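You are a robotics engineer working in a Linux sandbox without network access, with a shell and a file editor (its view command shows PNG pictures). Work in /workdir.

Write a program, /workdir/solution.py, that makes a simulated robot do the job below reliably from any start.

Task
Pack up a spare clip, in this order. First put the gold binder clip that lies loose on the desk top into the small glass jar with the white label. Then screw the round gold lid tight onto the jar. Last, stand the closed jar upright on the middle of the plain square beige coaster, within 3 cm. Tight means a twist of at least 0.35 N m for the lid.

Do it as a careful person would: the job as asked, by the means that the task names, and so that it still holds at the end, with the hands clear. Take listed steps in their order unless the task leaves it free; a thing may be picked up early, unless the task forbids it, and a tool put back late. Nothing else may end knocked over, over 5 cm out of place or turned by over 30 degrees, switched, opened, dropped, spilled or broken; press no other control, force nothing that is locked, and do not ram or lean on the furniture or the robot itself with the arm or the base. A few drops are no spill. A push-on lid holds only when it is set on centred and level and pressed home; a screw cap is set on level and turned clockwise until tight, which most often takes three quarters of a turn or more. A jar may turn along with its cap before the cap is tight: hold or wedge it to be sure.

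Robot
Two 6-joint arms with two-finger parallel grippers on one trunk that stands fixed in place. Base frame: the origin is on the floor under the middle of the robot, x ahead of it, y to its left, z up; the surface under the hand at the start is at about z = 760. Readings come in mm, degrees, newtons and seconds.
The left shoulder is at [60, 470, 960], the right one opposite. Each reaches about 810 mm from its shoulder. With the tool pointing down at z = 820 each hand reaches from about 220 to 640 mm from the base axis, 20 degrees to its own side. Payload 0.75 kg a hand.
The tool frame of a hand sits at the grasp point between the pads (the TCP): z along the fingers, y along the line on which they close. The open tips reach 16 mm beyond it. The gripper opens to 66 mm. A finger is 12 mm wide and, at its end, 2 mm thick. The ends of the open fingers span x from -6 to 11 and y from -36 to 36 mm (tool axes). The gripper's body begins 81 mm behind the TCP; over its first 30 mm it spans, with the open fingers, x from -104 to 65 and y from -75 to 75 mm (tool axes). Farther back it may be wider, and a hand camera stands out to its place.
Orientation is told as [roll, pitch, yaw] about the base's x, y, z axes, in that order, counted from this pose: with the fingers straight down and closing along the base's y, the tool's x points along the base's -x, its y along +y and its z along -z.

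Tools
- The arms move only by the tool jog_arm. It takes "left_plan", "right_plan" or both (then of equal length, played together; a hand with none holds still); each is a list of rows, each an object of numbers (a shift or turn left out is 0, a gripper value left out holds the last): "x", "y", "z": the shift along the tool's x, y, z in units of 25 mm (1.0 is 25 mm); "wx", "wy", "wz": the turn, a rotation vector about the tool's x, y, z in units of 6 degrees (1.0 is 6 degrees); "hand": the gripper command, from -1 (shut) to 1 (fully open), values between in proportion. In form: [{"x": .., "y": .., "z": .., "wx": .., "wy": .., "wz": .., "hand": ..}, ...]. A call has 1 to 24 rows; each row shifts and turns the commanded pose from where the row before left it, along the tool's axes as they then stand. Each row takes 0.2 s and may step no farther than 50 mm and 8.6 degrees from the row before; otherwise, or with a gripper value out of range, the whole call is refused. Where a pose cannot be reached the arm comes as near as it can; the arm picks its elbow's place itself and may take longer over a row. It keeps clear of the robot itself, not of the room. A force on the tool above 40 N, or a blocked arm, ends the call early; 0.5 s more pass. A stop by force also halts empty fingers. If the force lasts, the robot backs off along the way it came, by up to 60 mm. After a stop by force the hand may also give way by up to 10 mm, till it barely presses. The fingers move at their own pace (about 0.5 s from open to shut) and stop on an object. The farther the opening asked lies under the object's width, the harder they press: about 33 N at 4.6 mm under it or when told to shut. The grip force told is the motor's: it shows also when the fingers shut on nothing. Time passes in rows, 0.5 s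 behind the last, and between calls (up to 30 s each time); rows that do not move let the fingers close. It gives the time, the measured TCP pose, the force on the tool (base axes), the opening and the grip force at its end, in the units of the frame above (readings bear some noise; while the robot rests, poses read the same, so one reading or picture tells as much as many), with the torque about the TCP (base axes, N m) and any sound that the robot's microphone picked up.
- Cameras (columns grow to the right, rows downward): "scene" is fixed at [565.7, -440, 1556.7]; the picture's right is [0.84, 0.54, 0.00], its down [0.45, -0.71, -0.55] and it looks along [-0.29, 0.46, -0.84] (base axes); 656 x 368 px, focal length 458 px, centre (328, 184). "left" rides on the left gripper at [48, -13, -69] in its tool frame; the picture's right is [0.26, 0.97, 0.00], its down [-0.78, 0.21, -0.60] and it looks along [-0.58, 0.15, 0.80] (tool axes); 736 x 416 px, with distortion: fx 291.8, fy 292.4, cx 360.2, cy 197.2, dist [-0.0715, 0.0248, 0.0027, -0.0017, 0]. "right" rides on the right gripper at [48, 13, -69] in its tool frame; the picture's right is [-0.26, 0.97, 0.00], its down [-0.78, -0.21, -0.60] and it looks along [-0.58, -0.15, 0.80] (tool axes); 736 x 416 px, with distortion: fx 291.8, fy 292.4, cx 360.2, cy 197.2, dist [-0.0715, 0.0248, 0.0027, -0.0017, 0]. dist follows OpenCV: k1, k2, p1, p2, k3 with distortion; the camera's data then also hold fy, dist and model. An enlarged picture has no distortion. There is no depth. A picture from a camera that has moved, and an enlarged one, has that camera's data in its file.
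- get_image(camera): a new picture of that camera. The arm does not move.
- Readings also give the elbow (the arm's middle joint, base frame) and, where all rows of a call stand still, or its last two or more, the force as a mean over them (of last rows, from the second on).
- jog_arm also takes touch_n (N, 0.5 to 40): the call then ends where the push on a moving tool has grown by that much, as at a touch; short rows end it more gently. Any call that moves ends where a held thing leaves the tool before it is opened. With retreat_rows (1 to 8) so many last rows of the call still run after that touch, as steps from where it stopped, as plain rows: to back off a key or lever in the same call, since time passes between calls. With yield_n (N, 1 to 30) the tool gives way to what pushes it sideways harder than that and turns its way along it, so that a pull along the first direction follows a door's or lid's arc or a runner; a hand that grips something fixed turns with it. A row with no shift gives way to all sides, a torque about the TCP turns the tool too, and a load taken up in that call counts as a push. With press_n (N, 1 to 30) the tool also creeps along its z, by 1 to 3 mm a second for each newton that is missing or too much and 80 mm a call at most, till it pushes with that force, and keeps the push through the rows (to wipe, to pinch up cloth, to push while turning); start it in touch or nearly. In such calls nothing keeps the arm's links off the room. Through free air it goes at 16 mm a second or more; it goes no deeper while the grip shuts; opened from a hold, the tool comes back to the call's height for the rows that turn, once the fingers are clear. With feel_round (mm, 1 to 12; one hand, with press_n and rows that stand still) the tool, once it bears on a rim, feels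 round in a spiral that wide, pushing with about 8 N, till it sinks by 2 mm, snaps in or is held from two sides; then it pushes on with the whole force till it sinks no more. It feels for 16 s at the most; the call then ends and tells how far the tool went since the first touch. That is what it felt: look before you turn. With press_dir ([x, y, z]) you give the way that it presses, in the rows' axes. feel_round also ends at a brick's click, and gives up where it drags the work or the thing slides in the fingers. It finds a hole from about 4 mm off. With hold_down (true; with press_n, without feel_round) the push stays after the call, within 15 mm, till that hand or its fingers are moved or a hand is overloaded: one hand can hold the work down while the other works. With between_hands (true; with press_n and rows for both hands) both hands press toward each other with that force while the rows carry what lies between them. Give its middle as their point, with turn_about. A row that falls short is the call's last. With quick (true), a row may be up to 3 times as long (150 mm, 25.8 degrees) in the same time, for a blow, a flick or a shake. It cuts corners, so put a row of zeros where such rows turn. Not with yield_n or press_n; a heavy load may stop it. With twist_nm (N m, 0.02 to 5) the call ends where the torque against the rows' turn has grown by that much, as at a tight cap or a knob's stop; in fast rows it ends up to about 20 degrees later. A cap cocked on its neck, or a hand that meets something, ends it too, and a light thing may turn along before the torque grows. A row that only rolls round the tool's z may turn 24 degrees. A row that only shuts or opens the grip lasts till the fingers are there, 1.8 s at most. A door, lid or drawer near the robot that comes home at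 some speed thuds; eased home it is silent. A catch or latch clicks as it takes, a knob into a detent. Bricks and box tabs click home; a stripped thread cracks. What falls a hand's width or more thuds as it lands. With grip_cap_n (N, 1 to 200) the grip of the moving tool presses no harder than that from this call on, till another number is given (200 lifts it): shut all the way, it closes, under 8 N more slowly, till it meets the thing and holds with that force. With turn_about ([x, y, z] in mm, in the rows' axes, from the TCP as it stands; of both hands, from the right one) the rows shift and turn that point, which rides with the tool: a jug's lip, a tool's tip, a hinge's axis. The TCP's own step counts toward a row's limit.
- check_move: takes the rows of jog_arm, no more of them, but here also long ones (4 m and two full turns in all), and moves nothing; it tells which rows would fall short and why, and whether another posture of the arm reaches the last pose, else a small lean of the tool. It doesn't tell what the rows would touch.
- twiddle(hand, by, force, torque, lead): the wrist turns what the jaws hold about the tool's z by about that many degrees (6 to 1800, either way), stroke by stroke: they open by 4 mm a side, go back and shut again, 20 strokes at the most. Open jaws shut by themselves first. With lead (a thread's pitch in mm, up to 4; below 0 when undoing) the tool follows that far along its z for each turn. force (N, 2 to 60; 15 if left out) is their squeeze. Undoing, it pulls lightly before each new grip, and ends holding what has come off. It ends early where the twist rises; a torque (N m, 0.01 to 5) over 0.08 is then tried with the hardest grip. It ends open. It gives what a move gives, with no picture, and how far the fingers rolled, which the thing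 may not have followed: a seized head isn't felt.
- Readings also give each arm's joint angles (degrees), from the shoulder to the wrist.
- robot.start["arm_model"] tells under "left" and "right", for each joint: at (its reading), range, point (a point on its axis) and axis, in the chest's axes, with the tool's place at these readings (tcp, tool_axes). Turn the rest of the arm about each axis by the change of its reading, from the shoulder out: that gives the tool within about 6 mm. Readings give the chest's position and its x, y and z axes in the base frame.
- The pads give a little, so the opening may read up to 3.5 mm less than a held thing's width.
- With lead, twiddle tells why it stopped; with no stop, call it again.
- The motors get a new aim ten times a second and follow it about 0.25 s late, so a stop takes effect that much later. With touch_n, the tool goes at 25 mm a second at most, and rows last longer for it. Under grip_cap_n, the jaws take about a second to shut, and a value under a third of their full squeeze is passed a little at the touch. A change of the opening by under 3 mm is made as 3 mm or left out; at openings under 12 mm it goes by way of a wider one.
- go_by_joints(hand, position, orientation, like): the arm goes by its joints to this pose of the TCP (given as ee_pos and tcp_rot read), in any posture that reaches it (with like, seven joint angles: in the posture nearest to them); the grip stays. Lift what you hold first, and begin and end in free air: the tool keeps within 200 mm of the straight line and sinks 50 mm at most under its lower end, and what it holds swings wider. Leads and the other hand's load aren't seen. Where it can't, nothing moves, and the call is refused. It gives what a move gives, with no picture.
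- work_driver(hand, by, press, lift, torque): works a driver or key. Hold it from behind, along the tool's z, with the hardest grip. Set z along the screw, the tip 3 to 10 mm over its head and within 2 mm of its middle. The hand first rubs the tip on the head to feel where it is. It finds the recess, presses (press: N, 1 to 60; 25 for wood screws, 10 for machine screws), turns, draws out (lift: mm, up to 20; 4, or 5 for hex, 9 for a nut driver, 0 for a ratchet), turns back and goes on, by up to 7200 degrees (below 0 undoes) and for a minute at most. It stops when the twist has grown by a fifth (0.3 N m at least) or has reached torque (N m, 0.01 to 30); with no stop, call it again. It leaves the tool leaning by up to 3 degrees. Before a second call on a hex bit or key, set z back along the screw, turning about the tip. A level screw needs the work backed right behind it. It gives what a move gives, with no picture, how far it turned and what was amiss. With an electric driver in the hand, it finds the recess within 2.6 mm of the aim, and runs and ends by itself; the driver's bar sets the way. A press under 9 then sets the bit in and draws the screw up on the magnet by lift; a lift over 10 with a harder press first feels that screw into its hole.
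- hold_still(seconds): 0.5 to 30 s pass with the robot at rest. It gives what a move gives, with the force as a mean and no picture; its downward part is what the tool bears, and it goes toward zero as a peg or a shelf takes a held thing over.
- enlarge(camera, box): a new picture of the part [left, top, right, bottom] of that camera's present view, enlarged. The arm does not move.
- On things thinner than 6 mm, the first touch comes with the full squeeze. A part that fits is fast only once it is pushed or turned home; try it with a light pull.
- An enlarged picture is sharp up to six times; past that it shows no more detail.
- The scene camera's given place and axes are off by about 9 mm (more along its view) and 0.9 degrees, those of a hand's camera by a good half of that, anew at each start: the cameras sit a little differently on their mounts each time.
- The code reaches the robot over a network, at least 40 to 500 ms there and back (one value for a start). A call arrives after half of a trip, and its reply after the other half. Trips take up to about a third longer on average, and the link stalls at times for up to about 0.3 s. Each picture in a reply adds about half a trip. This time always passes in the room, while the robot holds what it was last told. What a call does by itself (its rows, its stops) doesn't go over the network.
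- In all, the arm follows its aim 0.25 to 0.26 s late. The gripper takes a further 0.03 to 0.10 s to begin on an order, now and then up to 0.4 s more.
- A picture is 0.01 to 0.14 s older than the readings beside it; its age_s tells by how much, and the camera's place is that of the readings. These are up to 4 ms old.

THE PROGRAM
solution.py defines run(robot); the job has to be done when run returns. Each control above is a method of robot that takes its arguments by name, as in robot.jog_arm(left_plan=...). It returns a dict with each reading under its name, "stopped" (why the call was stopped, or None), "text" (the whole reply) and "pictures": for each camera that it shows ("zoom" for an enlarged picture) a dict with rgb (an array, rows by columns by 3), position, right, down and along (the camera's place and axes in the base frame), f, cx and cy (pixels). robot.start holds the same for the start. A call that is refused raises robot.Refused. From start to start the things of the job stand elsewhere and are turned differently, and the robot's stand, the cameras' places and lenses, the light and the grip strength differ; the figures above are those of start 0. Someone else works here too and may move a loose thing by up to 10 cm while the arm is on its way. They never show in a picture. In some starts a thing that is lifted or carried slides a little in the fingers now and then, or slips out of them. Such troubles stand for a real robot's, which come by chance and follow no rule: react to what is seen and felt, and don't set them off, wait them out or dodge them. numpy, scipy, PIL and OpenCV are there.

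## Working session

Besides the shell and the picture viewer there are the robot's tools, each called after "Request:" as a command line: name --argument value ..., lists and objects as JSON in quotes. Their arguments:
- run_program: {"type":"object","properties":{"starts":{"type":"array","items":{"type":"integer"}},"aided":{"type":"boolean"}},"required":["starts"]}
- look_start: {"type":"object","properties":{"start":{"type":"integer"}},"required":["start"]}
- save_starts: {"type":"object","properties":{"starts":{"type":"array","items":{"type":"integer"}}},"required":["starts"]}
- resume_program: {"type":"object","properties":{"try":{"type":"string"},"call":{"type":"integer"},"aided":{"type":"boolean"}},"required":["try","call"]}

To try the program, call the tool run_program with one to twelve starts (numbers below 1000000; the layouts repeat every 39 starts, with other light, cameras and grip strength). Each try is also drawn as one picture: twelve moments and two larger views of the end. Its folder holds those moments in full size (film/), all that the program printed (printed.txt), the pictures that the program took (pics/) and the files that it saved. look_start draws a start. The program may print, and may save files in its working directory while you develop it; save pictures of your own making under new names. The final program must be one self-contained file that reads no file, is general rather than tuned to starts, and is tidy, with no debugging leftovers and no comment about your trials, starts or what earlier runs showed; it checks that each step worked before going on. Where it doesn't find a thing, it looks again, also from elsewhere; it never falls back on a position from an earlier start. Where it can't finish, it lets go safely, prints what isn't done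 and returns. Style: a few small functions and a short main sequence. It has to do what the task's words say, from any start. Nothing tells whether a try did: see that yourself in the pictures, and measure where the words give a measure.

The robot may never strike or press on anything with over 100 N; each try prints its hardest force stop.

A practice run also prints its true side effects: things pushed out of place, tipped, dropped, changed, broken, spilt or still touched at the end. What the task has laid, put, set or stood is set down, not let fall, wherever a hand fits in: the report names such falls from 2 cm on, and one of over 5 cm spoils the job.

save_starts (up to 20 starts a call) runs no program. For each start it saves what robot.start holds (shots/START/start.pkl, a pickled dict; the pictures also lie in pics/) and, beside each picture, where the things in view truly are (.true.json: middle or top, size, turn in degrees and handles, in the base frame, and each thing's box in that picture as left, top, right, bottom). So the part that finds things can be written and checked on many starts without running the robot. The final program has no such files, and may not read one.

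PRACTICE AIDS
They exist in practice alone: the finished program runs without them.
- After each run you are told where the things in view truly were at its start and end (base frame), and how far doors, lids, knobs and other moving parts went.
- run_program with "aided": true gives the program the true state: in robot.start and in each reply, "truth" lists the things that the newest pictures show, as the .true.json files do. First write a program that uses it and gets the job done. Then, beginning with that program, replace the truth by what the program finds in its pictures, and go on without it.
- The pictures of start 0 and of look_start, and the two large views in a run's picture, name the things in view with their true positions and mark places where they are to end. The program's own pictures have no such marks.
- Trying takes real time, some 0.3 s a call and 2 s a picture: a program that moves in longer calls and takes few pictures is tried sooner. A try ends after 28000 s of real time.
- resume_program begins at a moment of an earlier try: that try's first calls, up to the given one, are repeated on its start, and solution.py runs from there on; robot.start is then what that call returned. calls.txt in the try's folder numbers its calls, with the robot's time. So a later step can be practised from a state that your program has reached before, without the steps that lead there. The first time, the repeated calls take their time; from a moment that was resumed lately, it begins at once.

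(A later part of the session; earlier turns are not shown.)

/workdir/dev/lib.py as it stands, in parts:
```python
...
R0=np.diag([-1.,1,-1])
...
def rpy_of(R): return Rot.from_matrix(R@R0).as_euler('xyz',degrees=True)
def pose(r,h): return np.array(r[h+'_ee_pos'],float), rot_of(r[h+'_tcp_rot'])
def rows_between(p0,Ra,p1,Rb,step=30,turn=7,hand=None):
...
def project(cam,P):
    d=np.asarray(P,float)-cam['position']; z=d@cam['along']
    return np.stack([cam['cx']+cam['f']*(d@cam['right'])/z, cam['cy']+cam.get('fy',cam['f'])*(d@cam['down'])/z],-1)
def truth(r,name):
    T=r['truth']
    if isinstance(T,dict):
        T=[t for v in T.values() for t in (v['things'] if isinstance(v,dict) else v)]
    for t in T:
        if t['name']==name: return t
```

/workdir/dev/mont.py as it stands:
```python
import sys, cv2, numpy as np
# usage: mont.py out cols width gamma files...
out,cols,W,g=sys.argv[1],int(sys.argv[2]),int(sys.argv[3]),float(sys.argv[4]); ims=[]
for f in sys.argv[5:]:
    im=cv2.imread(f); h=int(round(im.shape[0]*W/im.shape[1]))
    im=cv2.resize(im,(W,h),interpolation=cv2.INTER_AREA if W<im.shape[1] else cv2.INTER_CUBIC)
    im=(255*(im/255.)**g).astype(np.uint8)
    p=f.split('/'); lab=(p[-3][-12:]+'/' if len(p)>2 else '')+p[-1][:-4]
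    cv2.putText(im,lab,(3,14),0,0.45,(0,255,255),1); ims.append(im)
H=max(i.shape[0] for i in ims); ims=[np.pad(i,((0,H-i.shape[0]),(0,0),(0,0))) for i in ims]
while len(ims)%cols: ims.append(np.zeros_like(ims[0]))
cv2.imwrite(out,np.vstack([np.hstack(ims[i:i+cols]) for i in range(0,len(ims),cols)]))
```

```bash
cd /workdir; cat > dev/truepose.py <<'E'
import sys; sys.path.insert(0,'/workdir/dev')
from lib import *
import cv2
from scipy.optimize import least_squares
def camR(c): return np.stack([c['right'],c['down'],c['along']],1)
def K(c): return np.array([[c['f'],0,c['cx']],[0,c.get('fy',c['f']),c['cy']],[0,0,1]])
def proj(c,P,R=None,t=None):
    R=camR(c) if R is None else R; t=c['position'] if t is None else t
    d=(P-t)@R; z=np.maximum(d[...,2],1e-3); x=d[...,0]/z; y=d[...,1]/z
    if 'dist' in c:
        k1,k2,p1,p2,_=c['dist']; r2=np.minimum(x*x+y*y,4); f=1+k1*r2+k2*r2*r2
        x,y=x*f+2*p1*x*y+p2*(r2+2*x*x), y*f+p1*(r2+2*y*y)+2*p2*x*y
    return np.stack([c['cx']+c['f']*x,c['cy']+c.get('fy',c['f'])*y],-1)
def norm(c,uv):
    return cv2.undistortPointsIter(np.asarray(uv,float).reshape(-1,1,2),K(c),np.array(c.get('dist',[0]*5),float),None,None,(3,30,1e-9)).reshape(-1,2)
S=0.6
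X,Y=np.meshgrid(np.arange(380,760,S),np.arange(-330,400,S),indexing='ij'); G=np.stack([X,Y,X*0+761],-1)
sift=cv2.SIFT_create(contrastThreshold=0.015)
def feats(c):
    uv=proj(c,G).astype(np.float32)
    o=cv2.remap(cv2.cvtColor(c['rgb'],cv2.COLOR_RGB2GRAY),uv[...,0]-.5,uv[...,1]-.5,cv2.INTER_CUBIC)
    o=np.clip(o*(140/np.percentile(o[o>0],80)),0,255).astype(np.uint8)
    kp,d=sift.detectAndCompute(cv2.GaussianBlur(o,(0,0),1),None)
    p=np.array([k.pt for k in kp]); P=np.stack([380+p[:,1]*S,-330+p[:,0]*S,p[:,0]*0+761],1)
    return P,proj(c,P),d
def match(a,b):
    m=cv2.BFMatcher().knnMatch(a[2],b[2],k=2); m=np.array([(x.queryIdx,x.trainIdx) for x,y in m if x.distance<0.8*y.distance and np.linalg.norm(a[0][x.queryIdx]-b[0][x.trainIdx])<90])
    if len(m)<12: return None
    H,ok=cv2.findHomography(a[0][m[:,0],:2],b[0][m[:,1],:2],cv2.RANSAC,1.2); m=m[ok.ravel()>0]
    return m if len(m)>=12 else None
def solve(cams):
    F=[feats(c) for c in cams]; N=[norm(c,f[1]) for c,f in zip(cams,F)]; pairs=[]
    for i in range(len(cams)):
        for j in range(i+1,len(cams)):
            if i==0 or (j-i)%3==1:
                m=match(F[i],F[j])
                if m is not None: pairs.append((i,j,m[:60]))
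    def poses(x): 
        x=x.reshape(-1,6); return [(Rot.from_rotvec(v[3:]*0.01).as_matrix()@camR(c),c['position']+v[:3]) for c,v in zip(cams,x)]
    def hit(n,R,t):
        d=np.c_[n,np.ones(len(n))]@R.T; return (t+d*((761-t[2])/d[:,2:]))[:,:2]
    def res(x):
        P=poses(x); out=[]
        for i,j,m in pairs: out.append((hit(N[i][m[:,0]],*P[i])-hit(N[j][m[:,1]],*P[j])).ravel())
        v=x.reshape(-1,6); out.append(v[0]*[3,3,30,3,3,30]); out.append(v[1:].ravel()*0.003)
        return np.concatenate(out)
    s=least_squares(res,np.zeros(6*len(cams)),loss='soft_l1',f_scale=0.5,max_nfev=25)
    cnt=np.zeros(len(cams),int)
    for i,j,m in pairs: cnt[i]+=len(m); cnt[j]+=len(m)
    print('rms',np.sqrt(np.mean(s.fun**2)),'scene',np.round(s.x[:6],2))
    return poses(s.x),cnt
if __name__=='__main__':
    L=pickle.load(open(sys.argv[1]+'/log.pkl','rb'))
    E=[e for e in L if e[0]=='scene']+[e for e in L if e[0]=='cal']
    P,cnt=solve([e[3] for e in E]); out=[]
    for e,(R,t),n in list(zip(E,P,cnt))[1:]:
        h=e[1]; c=e[3]; p,Rt=pose(e[2],h)
        dR=R@camR(c).T; tcp=t+dR@(p-c['position'])
        print(h[0],n,np.round(p).astype(int),np.round(e[2][h+'_tcp_rot']).astype(int),'dTCP',np.round(tcp-p,1),'dRot',np.round(np.degrees(Rot.from_matrix(dR).as_rotvec()),1))
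        out.append((h,e[2],dR,tcp,n))
    pickle.dump(out,open(sys.argv[1]+'/true.pkl','wb'))
E
(python3 dev/truepose.py runs/004_start0 > /tmp/a0 & python3 dev/truepose.py runs/004_start3 > /tmp/a3; wait); cat /tmp/a0 /tmp/a3
```

```text
rms 5.2742020193500085 scene [ 0.65  0.52  1.4  -0.91  0.49  2.91]
l 275 [398 134 954] [0 0 0] dTCP [-1.5 -8.  -1.8] dRot [-3.4  2.2 -0.8]
l 443 [438 100 901] [0 0 0] dTCP [ 0.8 -4.6 -1.9] dRot [-3.5  2.2 -0.8]
l 330 [441  99 899] [ 0  0 30] dTCP [-3.1 -1.8 -3. ] dRot [-3.5  2.  -0.8]
l 327 [442  99 899] [0 0 0] dTCP [ 0.7 -4.  -2.5] dRot [-3.5  2.  -0.9]
l 480 [440 100 894] [  0   0 -30] dTCP [ 3.5 -6.5 -1.1] dRot [-3.9  2.1 -1.1]
l 411 [439 102 894] [0 1 0] dTCP [ 1.3 -3.3 -2.6] dRot [-3.8  2.  -0.9]
l 335 [418 127 898] [0 0 0] dTCP [-0.2 -5.7 -1.8] dRot [-3.5  2.  -0.3]
l 424 [442 104 916] [-1 -1  0] dTCP [ 1.5 -4.1 -2. ] dRot [-3.4  2.  -0.9]
l 433 [442  98 884] [0 0 0] dTCP [ 1.8 -2.8 -3.4] dRot [-3.6  1.7 -0.9]
l 347 [438 101 888] [1 1 0] dTCP [ 0.6 -3.2 -2.5] dRot [-3.7  2.  -0.9]
l 521 [439  98 907] [ 0 10  0] dTCP [ 1.  -3.9 -1.4] dRot [-4.7  1.9 -1.4]
l 415 [441 102 883] [1 1 0] dTCP [ 1.7 -2.5 -3.7] dRot [-4.   1.9 -1.1]
l 286 [440  99 900] [  0 -10   0] dTCP [-2.  -1.7 -1.6] dRot [-2.4  2.  -0.6]
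l 450 [438 100 917] [-1 -2  0] dTCP [ 0.3 -4.8 -0.8] dRot [-3.3  2.1 -0.8]
l 458 [371  30 901] [0 0 0] dTCP [ 3.8 -4.2 -2.2] dRot [-3.3  2.9 -1.2]
l 334 [448 199 885] [  0   2 -30] dTCP [-0.3 -7.9  0.3] dRot [-4.   1.5 -0.2]
r 318 [ 399 -132  954] [0 0 0] dTCP [1.1 2.3 1.5] dRot [ 1.9 -1.3  1.7]
r 407 [439 -98 902] [0 0 0] dTCP [-0.7  2.3 -1.5] dRot [ 1.9 -1.7  1.8]
r 321 [ 442 -100  899] [  0   0 -30] dTCP [-1.9  1.6 -4.6] dRot [ 2.3 -1.9  2. ]
r 317 [ 442 -100  894] [ 0  0 -1] dTCP [-0.3  2.9 -1.3] dRot [ 1.8 -1.6  1.7]
r 627 [ 440 -102  894] [ 0  1 30] dTCP [-0.4  1.2 -4.5] dRot [ 2.1 -2.7  1.9]
r 410 [ 439 -101  894] [-1  1  1] dTCP [-0.9  2.8 -1.5] dRot [ 1.7 -1.7  1.7]
r 305 [ 420 -128  900] [0 0 0] dTCP [-0.1  2.8 -0.1] dRot [ 1.7 -1.7  1.7]
r 457 [ 440 -101  918] [ 1 -2  0] dTCP [-0.3  3.4 -1.1] dRot [ 1.8 -1.6  1.6]
r 422 [442 -99 884] [0 0 0] dTCP [-1.5  3.4 -2.2] dRot [ 1.8 -1.9  1.7]
r 312 [ 438 -101  889] [0 1 0] dTCP [-1.2  3.3 -1.9] dRot [ 1.7 -1.8  1.6]
r 435 [440 -99 907] [0 9 0] dTCP [-0.5  2.4 -2.8] dRot [ 1.7 -1.7  1.3]
r 400 [ 440 -101  879] [-1  2  0] dTCP [-0.8  3.  -2.7] dRot [ 1.7 -1.9  1.6]
r 317 [ 440 -100  902] [  0 -10   0] dTCP [-1.1  4.2 -0.2] dRot [ 1.9 -1.5  2. ]
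r 440 [439 -99 919] [ 1 -2  0] dTCP [-0.   3.5 -0.7] dRot [ 1.8 -1.6  1.6]
r 541 [373 -30 899] [0 0 0] dTCP [-5.1  2.4 -4.8] dRot [ 2.5 -1.9  1.8]
r 384 [ 448 -197  885] [ 0  2 30] dTCP [ 2.6  0.8 -2.2] dRot [ 1.3 -2.9  1.6]
rms 0.7274645925269805 scene [-6.41  0.08 -0.    0.51  0.76 -0.58]
l 250 [398 133 956] [0 0 0] dTCP [-0.1 -1.7  2.6] dRot [ 0.2 -0.2 -1.8]
l 356 [439  98 900] [0 0 0] dTCP [ 1.3 -1.6  2.9] dRot [ 0.1  0.1 -1.7]
l 206 [441 100 899] [ 0  0 30] dTCP [-0.3  0.4 -0. ] dRot [ 0.2 -0.1 -1.9]
l 313 [441 100 898] [0 0 1] dTCP [ 0.4 -0.8  2.5] dRot [ 0.1 -0.  -1.9]
l 432 [439 101 895] [  0   0 -30] dTCP [ 1.2 -2.4  2.2] dRot [-0.1 -0.3 -1.9]
l 405 [439 101 895] [0 0 0] dTCP [ 1.  -1.2  2.1] dRot [ 0.1  0.  -1.8]
l 300 [418 128 894] [1 1 0] dTCP [ 0.4 -1.1  1.9] dRot [ 0.1 -0.1 -1.8]
l 382 [442 103 919] [-1 -1  0] dTCP [ 1.2 -0.8  2.7] dRot [ 0.   0.  -1.8]
l 391 [443  98 883] [ 0 -1  0] dTCP [ 1.  -1.6  2.5] dRot [ 0.1  0.  -1.8]
l 313 [437 102 886] [1 1 0] dTCP [ 0.8 -0.9  1.9] dRot [ 0.  -0.  -1.9]
l 398 [440  98 910] [0 9 0] dTCP [ 1.1 -1.4  2.2] dRot [-0.2  0.  -1.8]
l 408 [440 101 881] [1 2 0] dTCP [ 1.1 -1.2  2.1] dRot [ 0.   0.1 -1.8]
l 296 [439 100 901] [  0 -10   0] dTCP [ 0.  -1.4  3.1] dRot [ 0.4  0.  -1.6]
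l 392 [439  98 918] [-2 -2  0] dTCP [ 0.9 -1.   2.7] dRot [ 0.1 -0.  -1.8]
l 305 [370  33 901] [0 0 0] dTCP [-0.3 -2.4  2.1] dRot [ 0.  -0.1 -1.8]
l 268 [449 198 884] [  0   2 -30] dTCP [ 1.8 -1.3  1.3] dRot [-0.  -0.3 -2. ]
r 313 [ 401 -132  954] [0 0 0] dTCP [ 6.9 -6.4  1.5] dRot [-2.3 -2.6  0.2]
r 367 [ 438 -102  899] [-1  0  0] dTCP [ 3.5 -3.1  0.3] dRot [-2.7 -2.7 -0.1]
r 275 [441 -98 901] [  0   0 -29] dTCP [ 3.6 -3.6 -1.4] dRot [-3.  -2.8 -0.3]
r 315 [442 -98 901] [ 0  0 -1] dTCP [ 4.6 -3.4 -0.1] dRot [-2.6 -2.6 -0.2]
r 581 [ 439 -101  894] [ 0  1 30] dTCP [ 4.7 -0.6 -2.4] dRot [-2.9 -2.9 -0.2]
r 410 [ 439 -101  894] [0 0 0] dTCP [ 3.9 -3.3 -1. ] dRot [-2.7 -2.8 -0. ]
r 301 [ 419 -129  893] [-1  1  0] dTCP [ 4.5 -5.  -0.2] dRot [-2.5 -2.6  0.6]
r 400 [ 442 -103  918] [ 1 -1  0] dTCP [ 4.9 -4.1  0.4] dRot [-2.4 -2.5 -0.1]
r 402 [441 -98 884] [0 0 0] dTCP [ 3.5 -3.7 -1. ] dRot [-2.5 -2.8  0.2]
r 307 [ 438 -101  890] [-1  1  0] dTCP [ 4.  -3.7 -1.1] dRot [-2.6 -2.9 -0. ]
r 413 [439 -98 906] [0 9 0] dTCP [ 3.7 -3.9 -2. ] dRot [-3.3 -2.4 -0.6]
r 399 [ 440 -102  880] [-2  2  0] dTCP [ 3.5 -2.8 -1.8] dRot [-2.8 -2.9 -0.1]
r 306 [440 -99 902] [  0 -10   0] dTCP [ 4.1 -0.5  1.7] dRot [-2.1 -3.   0.3]
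r 420 [440 -98 920] [ 1 -2  0] dTCP [ 4.8 -3.   0.6] dRot [-2.5 -2.6 -0.2]
r 471 [371 -31 900] [0 0 0] dTCP [ 1.9 -1.5 -1.6] dRot [-2.1 -3.4 -0.3]
r 369 [ 448 -200  882] [ 0  2 30] dTCP [ 6.3 -3.1 -3. ] dRot [-3.1 -2.5  0.8]
```

```bash
cd /workdir; cat > solution.py <<'E'
import sys, os, time
sys.path.insert(0,'/workdir/dev')
from lib import *
LOG=[]
class Arm:
    def __init__(s,robot,h):
        s.robot=robot; s.h=h; s.r=robot.start; s.cp,s.cR=pose(s.r,h)
    def go(s,p1,R1,settle=1,**k):
        p1=np.array(p1,float); h=s.h
        rows=rows_between(s.cp,s.cR,p1,R1,**k)
        for i in range(0,len(rows),22):
            r=s.robot.jog_arm(**{h+'_plan':rows[i:i+22]+[{},{}]})
        s.cp,s.cR=p1,R1; s.r=r
        print(h,'want',np.round(p1),np.round(rpy_of(R1)),'got',r[h+'_ee_pos'],r[h+'_tcp_rot'],r[h+'_joint angles'],r[h+'_contact_force'],r['stopped'])
    def snap(s,tag):
        q=s.robot.get_image(camera=s.h); LOG.append((tag,s.h,{k:v for k,v in s.r.items() if k!='pictures'},q['pictures'][s.h]))
def side(az,dip):
    return Rot.from_euler('z',az,degrees=True).as_matrix()@Rot.from_euler('y',-(90-dip),degrees=True).as_matrix()@R0
def zoom(robot,P,w):
    u,v=project(robot.start['pictures']['scene'],P)
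    return robot.enlarge(camera='scene',box=[int(max(0,u-w*1.78)),int(max(0,v-w)),int(min(656,u+w*1.78)),int(min(368,v+w))])
def run(robot):
    L,R=Arm(robot,'left'),Arm(robot,'right')
    J=np.array(truth(robot.start,'clip jar')['centre']); az=np.degrees(np.arctan2(J[1]+470,J[0]-60)); u=np.array([np.cos(np.radians(az)),np.sin(np.radians(az)),0])
    L.go([330,300,1000],R0)
    R.go(J-80*u+[0,0,150],side(az,90)); R.snap('a')
    R.go(J-80*u+[0,0,130],side(az,60)); R.snap('a')
    R.go(J-80*u+[0,0,110],side(az,20)); R.snap('a')
    R.go(J-70*u+[0,0,50],side(az,20)); R.snap('a')
    R.go(J-70*u+[0,0,15],side(az,20)); R.snap('a')
    R.go(J-40*u+[0,0,15],side(az,20)); R.snap('a')
    R.go(J+[0,0,10],side(az,20)); R.snap('a')
    zoom(robot,J+[0,0,40]-50*u,90)
    L.go([J[0],J[1],960],side(az,90)); L.snap('a')
    for yaw in range(-60,121,15):
      for z in (850,835):
        rows=rows_between(L.cp,L.cR,L.cp,side(yaw,90),turn=100)+rows_between(L.cp,side(yaw,90),np.array([J[0],J[1],z]),side(yaw,90),step=10)
        print(yaw-round(az),z,robot.check_move(left_plan=rows)['text'][:200])
    L.go([J[0],J[1],875],side(az,90)); L.snap('a')
    zoom(robot,J+[0,0,80]-30*u,90)
    R.snap('a')
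    pickle.dump(LOG,open('log.pkl','wb'))
E
```

```text
(no output)
```

Request:
run_program --starts '[19]' --aided true

```text
start 19: the program ran to its end; ended at 22 s after 48 calls; force stops 0; side effects: bead jar is still touched; picture: runs/005_start19/film.png
truly, at the start (base frame, mm): binder clip middle [255.0, -80.0, 768.0], turned 15.0 degrees; bead jar top [334.0, 41.0, 764.0], turned -71.0 degrees; clip jar middle [334.0, 41.0, 804.0], turned -71.0 degrees; chipboard blank middle [403.0, -90.0, 762.0], turned -172.0 degrees; lid middle [470.0, 140.0, 767.0], turned -90.0 degrees; rubber stamp middle [540.0, 260.0, 792.0], turned -90.0 degrees; washi tape roll middle [550.0, -220.0, 767.0], turned -90.0 degrees
truly, at the end (base frame, mm): binder clip middle [255.0, -80.0, 768.0], turned 15.0 degrees; bead jar top [345.0, 49.0, 764.0], turned -95.0 degrees; clip jar middle [345.0, 49.0, 804.0], turned -95.0 degrees; chipboard blank middle [403.0, -90.0, 762.0], turned -172.0 degrees; lid middle [470.0, 140.0, 767.0], turned -90.0 degrees; chipboard divider middle [615.0, 6.0, 761.0], turned -90.0 degrees; chipboard divider middle [615.0, 116.0, 761.0], turned -88.0 degrees; rubber stamp middle [540.0, 260.0, 792.0], turned -90.0 degrees; chipboard divider middle [615.0, -104.0, 761.0], turned -92.0 degrees; washi tape roll middle [550.0, -220.0, 767.0], turned -90.0 degrees; ink pad lid middle [540.0, 360.0, 776.0], turned -90.0 degrees; ink pad middle [540.0, 360.0, 768.0], turned -90.0 degrees; day planner pad middle [665.0, 300.0, 764.0], turned -90.0 degrees
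 -30. 954.] [ 0.  0. 62.] got [295.6, -32.7, 956.0] [0.0, -0.1, 61.7] [61.7, 29.2, 0.0, 67.8, 0.0, 82.8, -0.1] [-8.9, -17.6, -3.7] None
right want [296. -30. 934.] [  0. -30.  62.] got [296.6, -30.0, 924.1] [-0.1, -28.9, 61.8] [61.8, 15.0, 0.0, 101.7, -0.2, 34.4, 0.1] [9.3, 17.4, -0.4] None
right want [296. -30. 914.] [  0. -70.  62.] got [296.5, -26.9, 921.4] [0.8, -70.8, 61.2] [61.8, 16.0, 0.0, 128.6, -0.3, -35.3, 0.4] [1.2, 4.7, 6.6] None
right want [301. -21. 854.] [  0. -70.  62.] got [299.4, -21.5, 857.1] [0.6, -69.8, 61.4] [61.8, 27.8, 0.0, 126.9, -0.4, -44.5, 0.3] [-5.5, -9.0, 7.7] None
right want [301. -21. 819.] [  0. -70.  62.] got [299.8, -21.9, 821.6] [0.6, -69.8, 61.4] [61.8, 34.6, 0.0, 125.6, -0.4, -50.0, 0.3] [-5.9, -8.7, 9.0] None
right want [315.   6. 819.] [  0. -70.  62.] got [314.9, 5.2, 822.6] [0.4, -70.2, 61.5] [61.7, 37.0, 0.0, 118.7, -0.4, -45.9, 0.3] [-6.0, -11.8, 6.8] None
right want [334.  41. 814.] [  0. -70.  62.] got [333.7, 40.5, 817.7] [0.3, -70.2, 61.7] [61.7, 41.3, 0.0, 109.0, -0.4, -40.4, 0.3] [-6.6, -12.4, 6.1] None
left want [334.  41. 960.] [ 0.  0. 62.] got [335.6, 42.3, 962.7] [-0.4, 0.2, 61.7] [57.2, 31.6, 0.0, 62.7, 0.1, 85.3, 118.8] [-12.4, 19.6, -6.0] None
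-122 850 every row is in reach
-122 835 every row is in reach
-107 850 every row is in reach
-107 835 every row is in reach
-92 850 every row is in reach
-92 835 every row is in reach
-77 850 every row is in reach
-77 835 every row is in reach
-62 850 every row is in reach
-62 835 every row is in reach
-47 850 every row is in reach
-47 835 every row is in reach
-32 850 every row is in reach
-32 835 every row is in reach
-17 850 every row is in reach
-17 835 every row is in reach
-2 850 every row is in reach
-2 835 every row is in reach
13 850 every row is in reach
13 835 every row is in reach
28 850 every row is in reach
28 835 every row is in reach
43 850 every row is in reach
43 835 every row is in reach
58 850 left hand would fall short: row 2, 3, 4, 5, 6, 7, 8, 9, 10, 11, 12 (row 2: joint 6 at its end (1 is at the shoulder); short by 8.0 mm and 2.0 degrees; no clear posture reaches the last pose from here;
58 835 left hand would fall short: row 2, 3, 4, 5, 6, 7, 8, 9, 10, 11, 12, 13, 14 (row 2: joint 6 at its end (1 is at the shoulder); short by 7.0 mm and 2.0 degrees; no clear posture reaches the last pose fr
left want [334.  41. 875.] [ 0.  0. 62.] got [336.7, 39.4, 882.4] [-0.7, 0.4, 61.7] [57.3, 35.3, 0.0, 71.8, 0.1, 72.0, 118.9] [1.6, -2.2, 6.0] None
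```

```bash
cd /workdir; python3 dev/mont.py view/a.png 3 640 0.6 $(ls runs/005_start19/pics/*.png | grep -v /000_)
```

```text
(no output)
```

View /workdir/view/a.png

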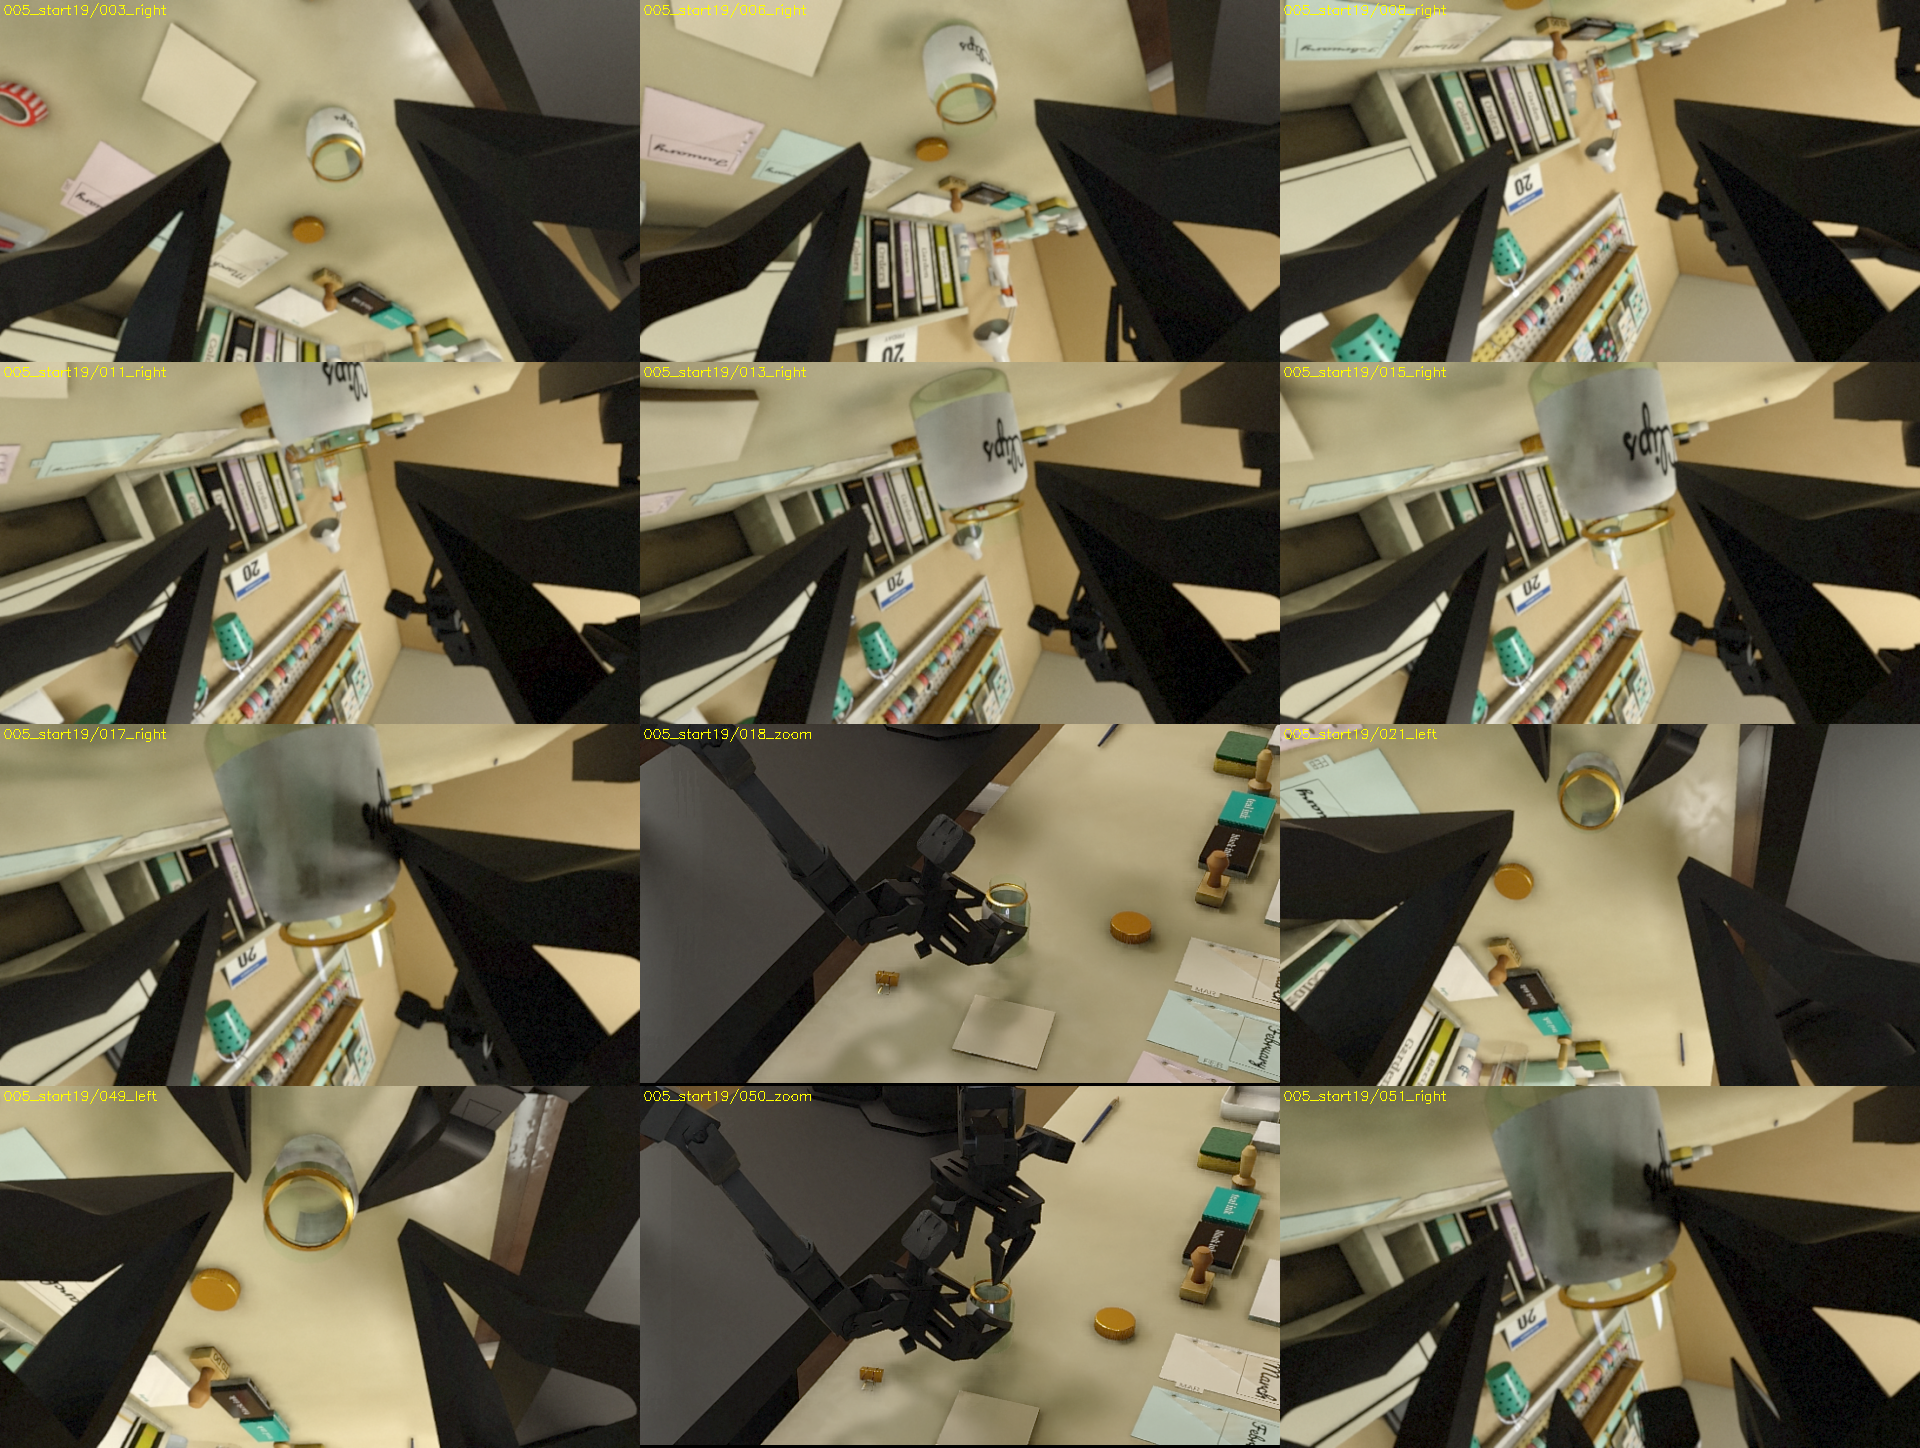

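```bash
cd /workdir; cat > dev/fitk.py <<'E'
import sys; sys.path.insert(0,'/workdir/dev')
from lib import *
from scipy.optimize import least_squares
np.set_printoptions(suppress=True,linewidth=200)
def fk(m,q):
    R=np.eye(3); t=np.zeros(3); ax=[];pt=[]
    for j in (0,1,3,4,5,6):
        a=np.array(m['axis'][j]); a/=np.linalg.norm(a); c=np.array(m['point'][j])+[0,0,960]
        ax.append(R@a); pt.append(R@c+t)
        Q=Rot.from_rotvec(a*np.radians(q[j]-m['at'][j])).as_matrix()
        t=R@(c-Q@c)+t; R=R@Q
    return R@(np.array(m['tcp'])+[0,0,960])+t, R@np.array(m['tool_axes']).T, np.array(ax), np.array(pt)
if __name__=='__main__':
  for run in sys.argv[1:]:
    L=pickle.load(open(run+'/log.pkl','rb')); T=pickle.load(open(run+'/true.pkl','rb')); M=L[0][2]['arm_model']
    for h in ('left','right'):
        D=[t for t in T if t[0]==h]; pre=[]
        for _,r,dR,tcp,n in D:
            p,R=pose(r,h); pk,Rk,ax,pt=fk(M[h],r[h+'_joint angles'])
            g=np.array([np.cross(p-R[:,2]*110-R[:,0]*15-c,[0,0,-1])@a for a,c in zip(ax,pt)])/100
            pre.append((p,R,ax,pt,tcp-p,np.degrees(Rot.from_matrix(dR).as_rotvec()),pk-p,g))
        print(run,h,'fk err',np.abs([x[6] for x in pre]).max(0).round(1))
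        def res(x,mode):
            out=[]
            for p,R,ax,pt,dp,dw,_,g in pre:
                dq=x[:6]+(x[18:24]*g if mode>=2 else 0)
                w=dq@ax+R@x[6:9]+(x[15:18] if mode==1 else 0); v=np.radians(dq)@np.cross(ax,p-pt)+R@x[9:12]+x[12:15]
                out+= [(v-dp)/0.7,(w-dw)/0.12]
            return np.concatenate(out+[x[:6]/5,x[6:9]/.4,x[9:12]/4,x[12:15]/8,x[15:18]/3,x[18:24]/2])
        for mode in (0,1,2):
            s=least_squares(res,np.zeros(24),args=(mode,)); r=s.fun[:-24].reshape(-1,6)*np.repeat([.7,.12],3)
            print(' mode',mode,'rms',r.std(0).round(2),'dq',s.x[:6].round(1),'camrot',s.x[6:9].round(1),'camt',s.x[9:12].round(1),'w',s.x[12:15].round(1),s.x[15:18].round(1) if mode==1 else s.x[18:].round(1))
E
python3 dev/fitk.py runs/004_start0 runs/004_start3
```

```text
runs/004_start0 left fk err [0.6 0.5 0.6]
 mode 0 rms [0.78 0.91 0.88 0.12 0.14 0.15] dq [-3.6  0.9 -0.9  4.3 -0.8 -5.3] camrot [ 0.  -0.3  0. ] camt [-5.   5.7 -3.7] w [-21.3 -18.5  -2.3] [0. 0. 0. 0. 0. 0.]
 mode 1 rms [0.82 0.83 0.87 0.13 0.14 0.15] dq [-3.4  1.  -0.6  4.5 -0.8 -5.7] camrot [ 0.1 -0.2  0. ] camt [-5.1  5.6 -3.7] w [-18.6 -17.5   0. ] [-0.1 -0.6  0.5]
 mode 2 rms [0.84 0.9  0.89 0.11 0.13 0.15] dq [-3.4  1.2 -1.4  4.3 -1.  -5.1] camrot [-0.  -0.2  0. ] camt [-5.   5.8 -3.5] w [-20.8 -17.3  -1.3] [ 0.  -0.   0.2 -0.7  0.8  0.4]
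runs/004_start0 right fk err [0.4 0.5 0.6]
 mode 0 rms [0.47 0.67 1.27 0.14 0.28 0.11] dq [ 1.2  1.7 -0.8  0.3 -4.4 -0.5] camrot [ 0.8  0.4 -0. ] camt [ 0.2 -0.1  1.2] w [ -4.1 -18.   11. ] [0. 0. 0. 0. 0. 0.]
 mode 1 rms [0.43 0.68 1.27 0.14 0.26 0.11] dq [ 1.3  1.9 -0.8 -0.3 -3.8 -0. ] camrot [ 1.   0.5 -0. ] camt [ 0.4 -0.3  0.4] w [ -3.3 -15.5  12.1] [ 1.1 -0.2  0.3]
 mode 2 rms [0.46 0.68 1.24 0.13 0.28 0.11] dq [ 1.4  1.2  0.7  0.4 -4.4 -0.4] camrot [ 0.8  0.5 -0. ] camt [ 0.4 -0.3  1.3] w [ -3.  -18.6  10.1] [ 0.   0.1 -0.5 -0.4  0.9  0.2]
runs/004_start3 left fk err [0.8 0.6 0.5]
 mode 0 rms [0.44 0.49 0.68 0.06 0.1  0.08] dq [-0.1  0.2 -0.4  0.2 -0.1 -1.9] camrot [-0.3 -0.   0. ] camt [-1.8  1.3 -1.8] w [-2.4 -1.4  0.6] [0. 0. 0. 0. 0. 0.]
 mode 1 rms [0.42 0.44 0.66 0.05 0.11 0.08] dq [-0.2  0.1 -0.6 -0.  -0.2 -1.7] camrot [-0.3 -0.1  0. ] camt [-1.8  1.3 -1.6] w [-4.7 -1.6 -1.6] [ 0.2  0.6 -0.3]
 mode 2 rms [0.43 0.47 0.6  0.06 0.11 0.08] dq [-0.1  0.2  1.3  0.2 -0.  -1.9] camrot [-0.4 -0.   0. ] camt [-1.8  1.3 -2. ] w [-2.3 -1.3  0. ] [ 0.   0.  -0.6  0.2  0.3  0.1]
runs/004_start3 right fk err [0.5 0.3 0.6]
 mode 0 rms [0.54 1.01 1.07 0.15 0.16 0.15] dq [ 2.1  0.7 -0.6 -4.  -0.4  2.9] camrot [0.  0.2 0. ] camt [-2.5 -1.2 -0.2] w [ 3.2 -8.3  3. ] [0. 0. 0. 0. 0. 0.]
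 mode 1 rms [0.57 0.95 1.07 0.15 0.16 0.14] dq [ 2.2  0.6 -0.6 -4.6 -0.5  2.8] camrot [0.1 0.1 0. ] camt [-2.5 -1.2 -0.2] w [ 2.1 -8.1  1.2] [ 0.3  0.7 -0.3]
 mode 2 rms [0.54 1.   0.99 0.14 0.16 0.15] dq [ 2.1 -0.3  2.  -3.9 -0.3  2.9] camrot [0.1 0.2 0. ] camt [-2.1 -1.4 -1.8] w [ 4.3 -8.1 -0.6] [ 0.   0.1 -0.8 -0.7 -0.2 -0.2]
```

```bash
cd /workdir; cat > solution.py <<'E'
import sys, os, time
sys.path.insert(0,'/workdir/dev')
from lib import *
from fitk import fk
def side(az,dip):
    return Rot.from_euler('z',az,degrees=True).as_matrix()@Rot.from_euler('y',-(90-dip),degrees=True).as_matrix()@R0
def run(robot):
    LOG=[]; rng=np.random.default_rng(0)
    for h,p1,R1 in (('left',[400,100,920],side(30,90)),('right',[350,-120,930],side(50,20))):
        M=robot.start['arm_model'][h]
        cp,cR=pose(robot.start,h); p1=np.array(p1,float)
        r=robot.jog_arm(**{h+'_plan':rows_between(cp,cR,p1,R1)+[{},{}]}); cp,cR=p1,R1
        for i in range(60):
            ph=[i/20,i/20,i/14,i/12,i/16,i/18]
            dq=np.sin(2*np.pi*np.array(ph))*[1.2,2.5,2,2,2,2]
            if i==0:
                _,_,ax,pt=fk(M,r[h+'_joint angles']); J=np.vstack([np.cross(ax,p1-pt).T,ax.T])
            v=J@np.radians(dq); p2=p1+v[:3]; R2=Rot.from_rotvec(v[3:]).as_matrix()@R1
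            r=robot.jog_arm(**{h+'_plan':rows_between(cp,cR,p2,R2)+[{}]*(i>=40)*3}); cp,cR=p2,R2
            r2=robot.hold_still(seconds=1.0) if i%10==5 else None
            LOG.append((h,cp,cR,r,r2))
    pickle.dump((robot.start['arm_model'],LOG),open('log.pkl','wb'))
E
```

```text
(no output)
```

Request:
run_program --starts '[1,2]'

```text
start 1: the program ran to its end; ended at 147 s after 134 calls; force stops 0; side effects: none; picture: runs/006_start1/film.png
truly, at the start (base frame, mm): binder clip middle [318.0, -32.0, 768.0], turned -133.0 degrees; bead jar top [472.0, 3.0, 764.0], turned -45.0 degrees; clip jar middle [472.0, 3.0, 804.0], turned -45.0 degrees; chipboard blank middle [442.0, -133.0, 762.0], turned 161.0 degrees; lid middle [470.0, 90.0, 767.0], turned -90.0 degrees; rubber stamp middle [540.0, 210.0, 792.0], turned -90.0 degrees; ink pad lid middle [540.0, 310.0, 776.0], turned -90.0 degrees; ink pad middle [540.0, 310.0, 768.0], turned -90.0 degrees; chipboard divider middle [615.0, 66.0, 761.0], turned -88.0 degrees; ink pad lid middle [540.0, 420.0, 776.0], turned -90.0 degrees; ink pad middle [540.0, 420.0, 768.0], turned -90.0 degrees; chipboard divider middle [615.0, -44.0, 761.0], turned -90.0 degrees; day planner pad middle [665.0, 250.0, 764.0], turned -90.0 degrees
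truly, at the end (base frame, mm): binder clip middle [318.0, -32.0, 768.0], turned -133.0 degrees; bead jar top [472.0, 3.0, 764.0], turned -45.0 degrees; clip jar middle [472.0, 3.0, 804.0], turned -45.0 degrees; chipboard blank middle [442.0, -133.0, 762.0], turned 161.0 degrees; lid middle [470.0, 90.0, 767.0], turned -90.0 degrees; rubber stamp middle [540.0, 210.0, 792.0], turned -90.0 degrees; chipboard divider middle [615.0, 66.0, 761.0], turned -88.0 degrees; ink pad lid middle [540.0, 310.0, 776.0], turned -90.0 degrees; ink pad middle [540.0, 310.0, 768.0], turned -90.0 degrees; washi tape roll middle [550.0, -270.0, 767.0], turned -90.0 degrees; chipboard divider middle [615.0, -44.0, 761.0], turned -90.0 degrees; chipboard divider middle [615.0, -154.0, 761.0], turned -92.0 degrees; day planner pad middle [665.0, 250.0, 764.0], turned -90.0 degrees; ink pad lid middle [540.0, 420.0, 776.0], turned -90.0 degrees; ink pad middle [540.0, 420.0, 768.0], turned -90.0 degrees; notebook middle [833.0, 129.0, 857.0], turned -90.0 degrees

start 2: the program ran to its end; ended at 152 s after 134 calls; force stops 0; side effects: none; picture: runs/006_start2/film.png
truly, at the start (base frame, mm): binder clip middle [346.0, 44.0, 768.0], turned 170.0 degrees; bead jar top [427.0, -1.0, 764.0], turned 174.0 degrees; clip jar middle [427.0, -1.0, 804.0], turned 174.0 degrees; chipboard blank middle [348.0, -182.0, 762.0], turned -67.0 degrees; lid middle [470.0, 140.0, 767.0], turned -90.0 degrees; washi tape roll middle [550.0, -220.0, 767.0], turned -90.0 degrees; rubber stamp middle [540.0, 260.0, 792.0], turned -90.0 degrees; chipboard divider middle [615.0, -104.0, 761.0], turned -92.0 degrees; chipboard divider middle [615.0, 6.0, 761.0], turned -90.0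 degrees; chipboard divider middle [615.0, 116.0, 761.0], turned -88.0 degrees; ink pad lid middle [540.0, 360.0, 776.0], turned -90.0 degrees; ink pad middle [540.0, 360.0, 768.0], turned -90.0 degrees
truly, at the end (base frame, mm): binder clip middle [346.0, 44.0, 768.0], turned 170.0 degrees; bead jar top [427.0, -1.0, 764.0], turned 174.0 degrees; clip jar middle [427.0, -1.0, 804.0], turned 174.0 degrees; chipboard blank middle [348.0, -182.0, 762.0], turned -67.0 degrees; lid middle [470.0, 140.0, 767.0], turned -90.0 degrees; rubber stamp middle [540.0, 260.0, 792.0], turned -90.0 degrees; chipboard divider middle [615.0, 116.0, 761.0], turned -88.0 degrees; chipboard divider middle [615.0, 6.0, 761.0], turned -90.0 degrees; washi tape roll middle [550.0, -220.0, 767.0], turned -90.0 degrees; ink pad lid middle [540.0, 360.0, 776.0], turned -90.0 degrees; chipboard divider middle [615.0, -104.0, 761.0], turned -92.0 degrees; ink pad middle [540.0, 360.0, 768.0], turned -90.0 degrees; day planner pad middle [665.0, 300.0, 764.0], turned -90.0 degrees; ink pad lid middle [540.0, 470.0, 776.0], turned -90.0 degrees; ink pad middle [540.0, 470.0, 768.0], turned -90.0 degrees; notebook middle [833.0, 179.0, 857.0], turned -90.0 degrees
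```

```bash
cd /workdir; python3 -c "import matplotlib; print(matplotlib.__version__)"; cat > dev/fric.py <<'E'
import sys; sys.path.insert(0,'/workdir/dev')
from lib import *
from fitk import fk
import cv2
np.set_printoptions(suppress=True,linewidth=200)
img=np.full((4*220,6*260,3),255,np.uint8); row=0
for run in sys.argv[1:]:
    M,L=pickle.load(open(run+'/log.pkl','rb'))
    for h in ('left','right'):
        Q=[];D=[];T=[]
        for hh,cp,cR,r,r2 in L:
            if hh!=h: continue
            p,R=pose(r,h); _,_,ax,pt=fk(M[h],r[h+'_joint angles']); J=np.vstack([np.cross(ax,p-pt).T,ax.T])
            d=np.degrees(np.linalg.solve(J,np.r_[cp-p,Rot.from_matrix(cR@R.T).as_rotvec()]))
            Q.append(np.delete(r[h+'_joint angles'],2)); D.append(d); T.append(J.T@np.r_[np.array(r[h+'_contact_force'])/1000,r[h+'_torque']])
            if r2 and h=='left': print('creep',np.round(pose(r2,h)[0]-p,1),end='')
        Q,D,T=map(np.array,(Q,D,T)); print()
        print(run,h,'dmin',D.min(0).round(2),'dmax',D.max(0).round(2),'\n   Tmin',T.min(0).round(2),'Tmax',T.max(0).round(2))
        print('   k',np.round([np.polyfit(D[:,j],T[:,j],1) for j in range(6)],2).tolist(),'res',np.round([np.std(np.polyval(np.polyfit(T[:,j],D[:,j],1),T[:,j])-D[:,j]) for j in range(6)],2))
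        for j in range(6):
            x=Q[:,j]+D[:,j]; m=x.mean(); P=np.c_[(x-m)*40+130+j*260,-(Q[:,j]-m)*40+110+row*220].astype(np.int32)
            cv2.polylines(img,[P[:41]],False,(255,0,0)); cv2.polylines(img,[P[40:]],False,(0,0,255))
            for p in P: cv2.circle(img,tuple(map(int,p)),2,(0,0,0),-1)
        row+=1
cv2.imwrite('view/a.png',img)
E
python3 dev/fric.py runs/006_start1 runs/006_start2
```

```text
creep [ 0.3 -0.3 -0.3]creep [-0.3  0.5  0.1]creep [ 0.4 -1.1  0.1]creep [ 0.3 -0.3  0.6]creep [-0.3  0.2 -0.5]creep [0.  0.2 0.1]
runs/006_start1 left dmin [-0.16 -1.95 -1.03 -0.47 -0.68 -0.44] dmax [0.31 1.   0.96 0.2  0.86 0.49] 
   Tmin [-0.8  -3.12 -6.78 -0.33 -5.18 -0.1 ] Tmax [0.78 4.54 6.79 0.32 4.72 0.11]
   k [[-1.51, 0.03], [-0.81, 0.11], [-5.88, 0.03], [-0.23, -0.04], [-0.32, -0.4], [-0.12, 0.0]] res [0.11 0.96 0.33 0.16 0.33 0.17]

runs/006_start1 right dmin [-2.15 -0.15 -0.3  -6.72  0.62  4.41] dmax [-0.55  2.78  1.71 -2.4   2.2   7.81] 
   Tmin [-1.04 -3.72 -3.8  -0.26 -2.31 -0.13] Tmax [0.95 5.27 4.42 0.26 1.51 0.17]
   k [[-0.64, -0.8], [-2.85, 5.07], [-3.36, 2.57], [-0.02, -0.09], [-0.81, 0.89], [0.0, -0.01]] res [0.32 0.49 0.37 1.06 0.32 0.79]
creep [ 0.1 -0.1 -0.1]creep [-0.2  0.4  0.2]creep [-0.4 -0.7  0.1]creep [ 0.6 -0.5  2.3]creep [-0.1  0.3 -0.6]creep [-0.1  0.2  0.2]
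runs/006_start2 left dmin [-0.25 -2.26 -0.61 -0.59 -0.69 -0.44] dmax [0.28 0.9  0.84 0.48 0.56 0.61] 
   Tmin [-0.7  -3.64 -7.07 -0.42 -5.5  -0.08] Tmax [0.78 4.6  6.79 0.35 4.69 0.09]
   k [[-1.25, 0.01], [-1.08, -0.15], [-8.11, 0.62], [-0.37, -0.01], [-3.7, -0.76], [-0.07, 0.0]] res [0.12 0.96 0.24 0.2  0.25 0.22]

runs/006_start2 right dmin [-2.33 -0.76 -0.66 -7.68 -0.38  4.09] dmax [-0.7   1.82  1.8  -2.35  1.83  6.44] 
   Tmin [-1.05 -3.17 -3.5  -0.29 -2.45 -0.14] Tmax [1.22 5.56 5.09 0.34 1.59 0.13]
   k [[0.24, 0.51], [-3.27, 2.32], [-3.95, 1.65], [-0.04, -0.26], [0.11, -0.38], [-0.01, 0.06]] res [0.38 0.31 0.34 0.94 0.49 0.59]Traceback (most recent call last):
  File "<string>", line 1, in <module>
    import matplotlib; print(matplotlib.__version__)
    ^^^^^^^^^^^^^^^^^
ModuleNotFoundError: No module named 'matplotlib'
```

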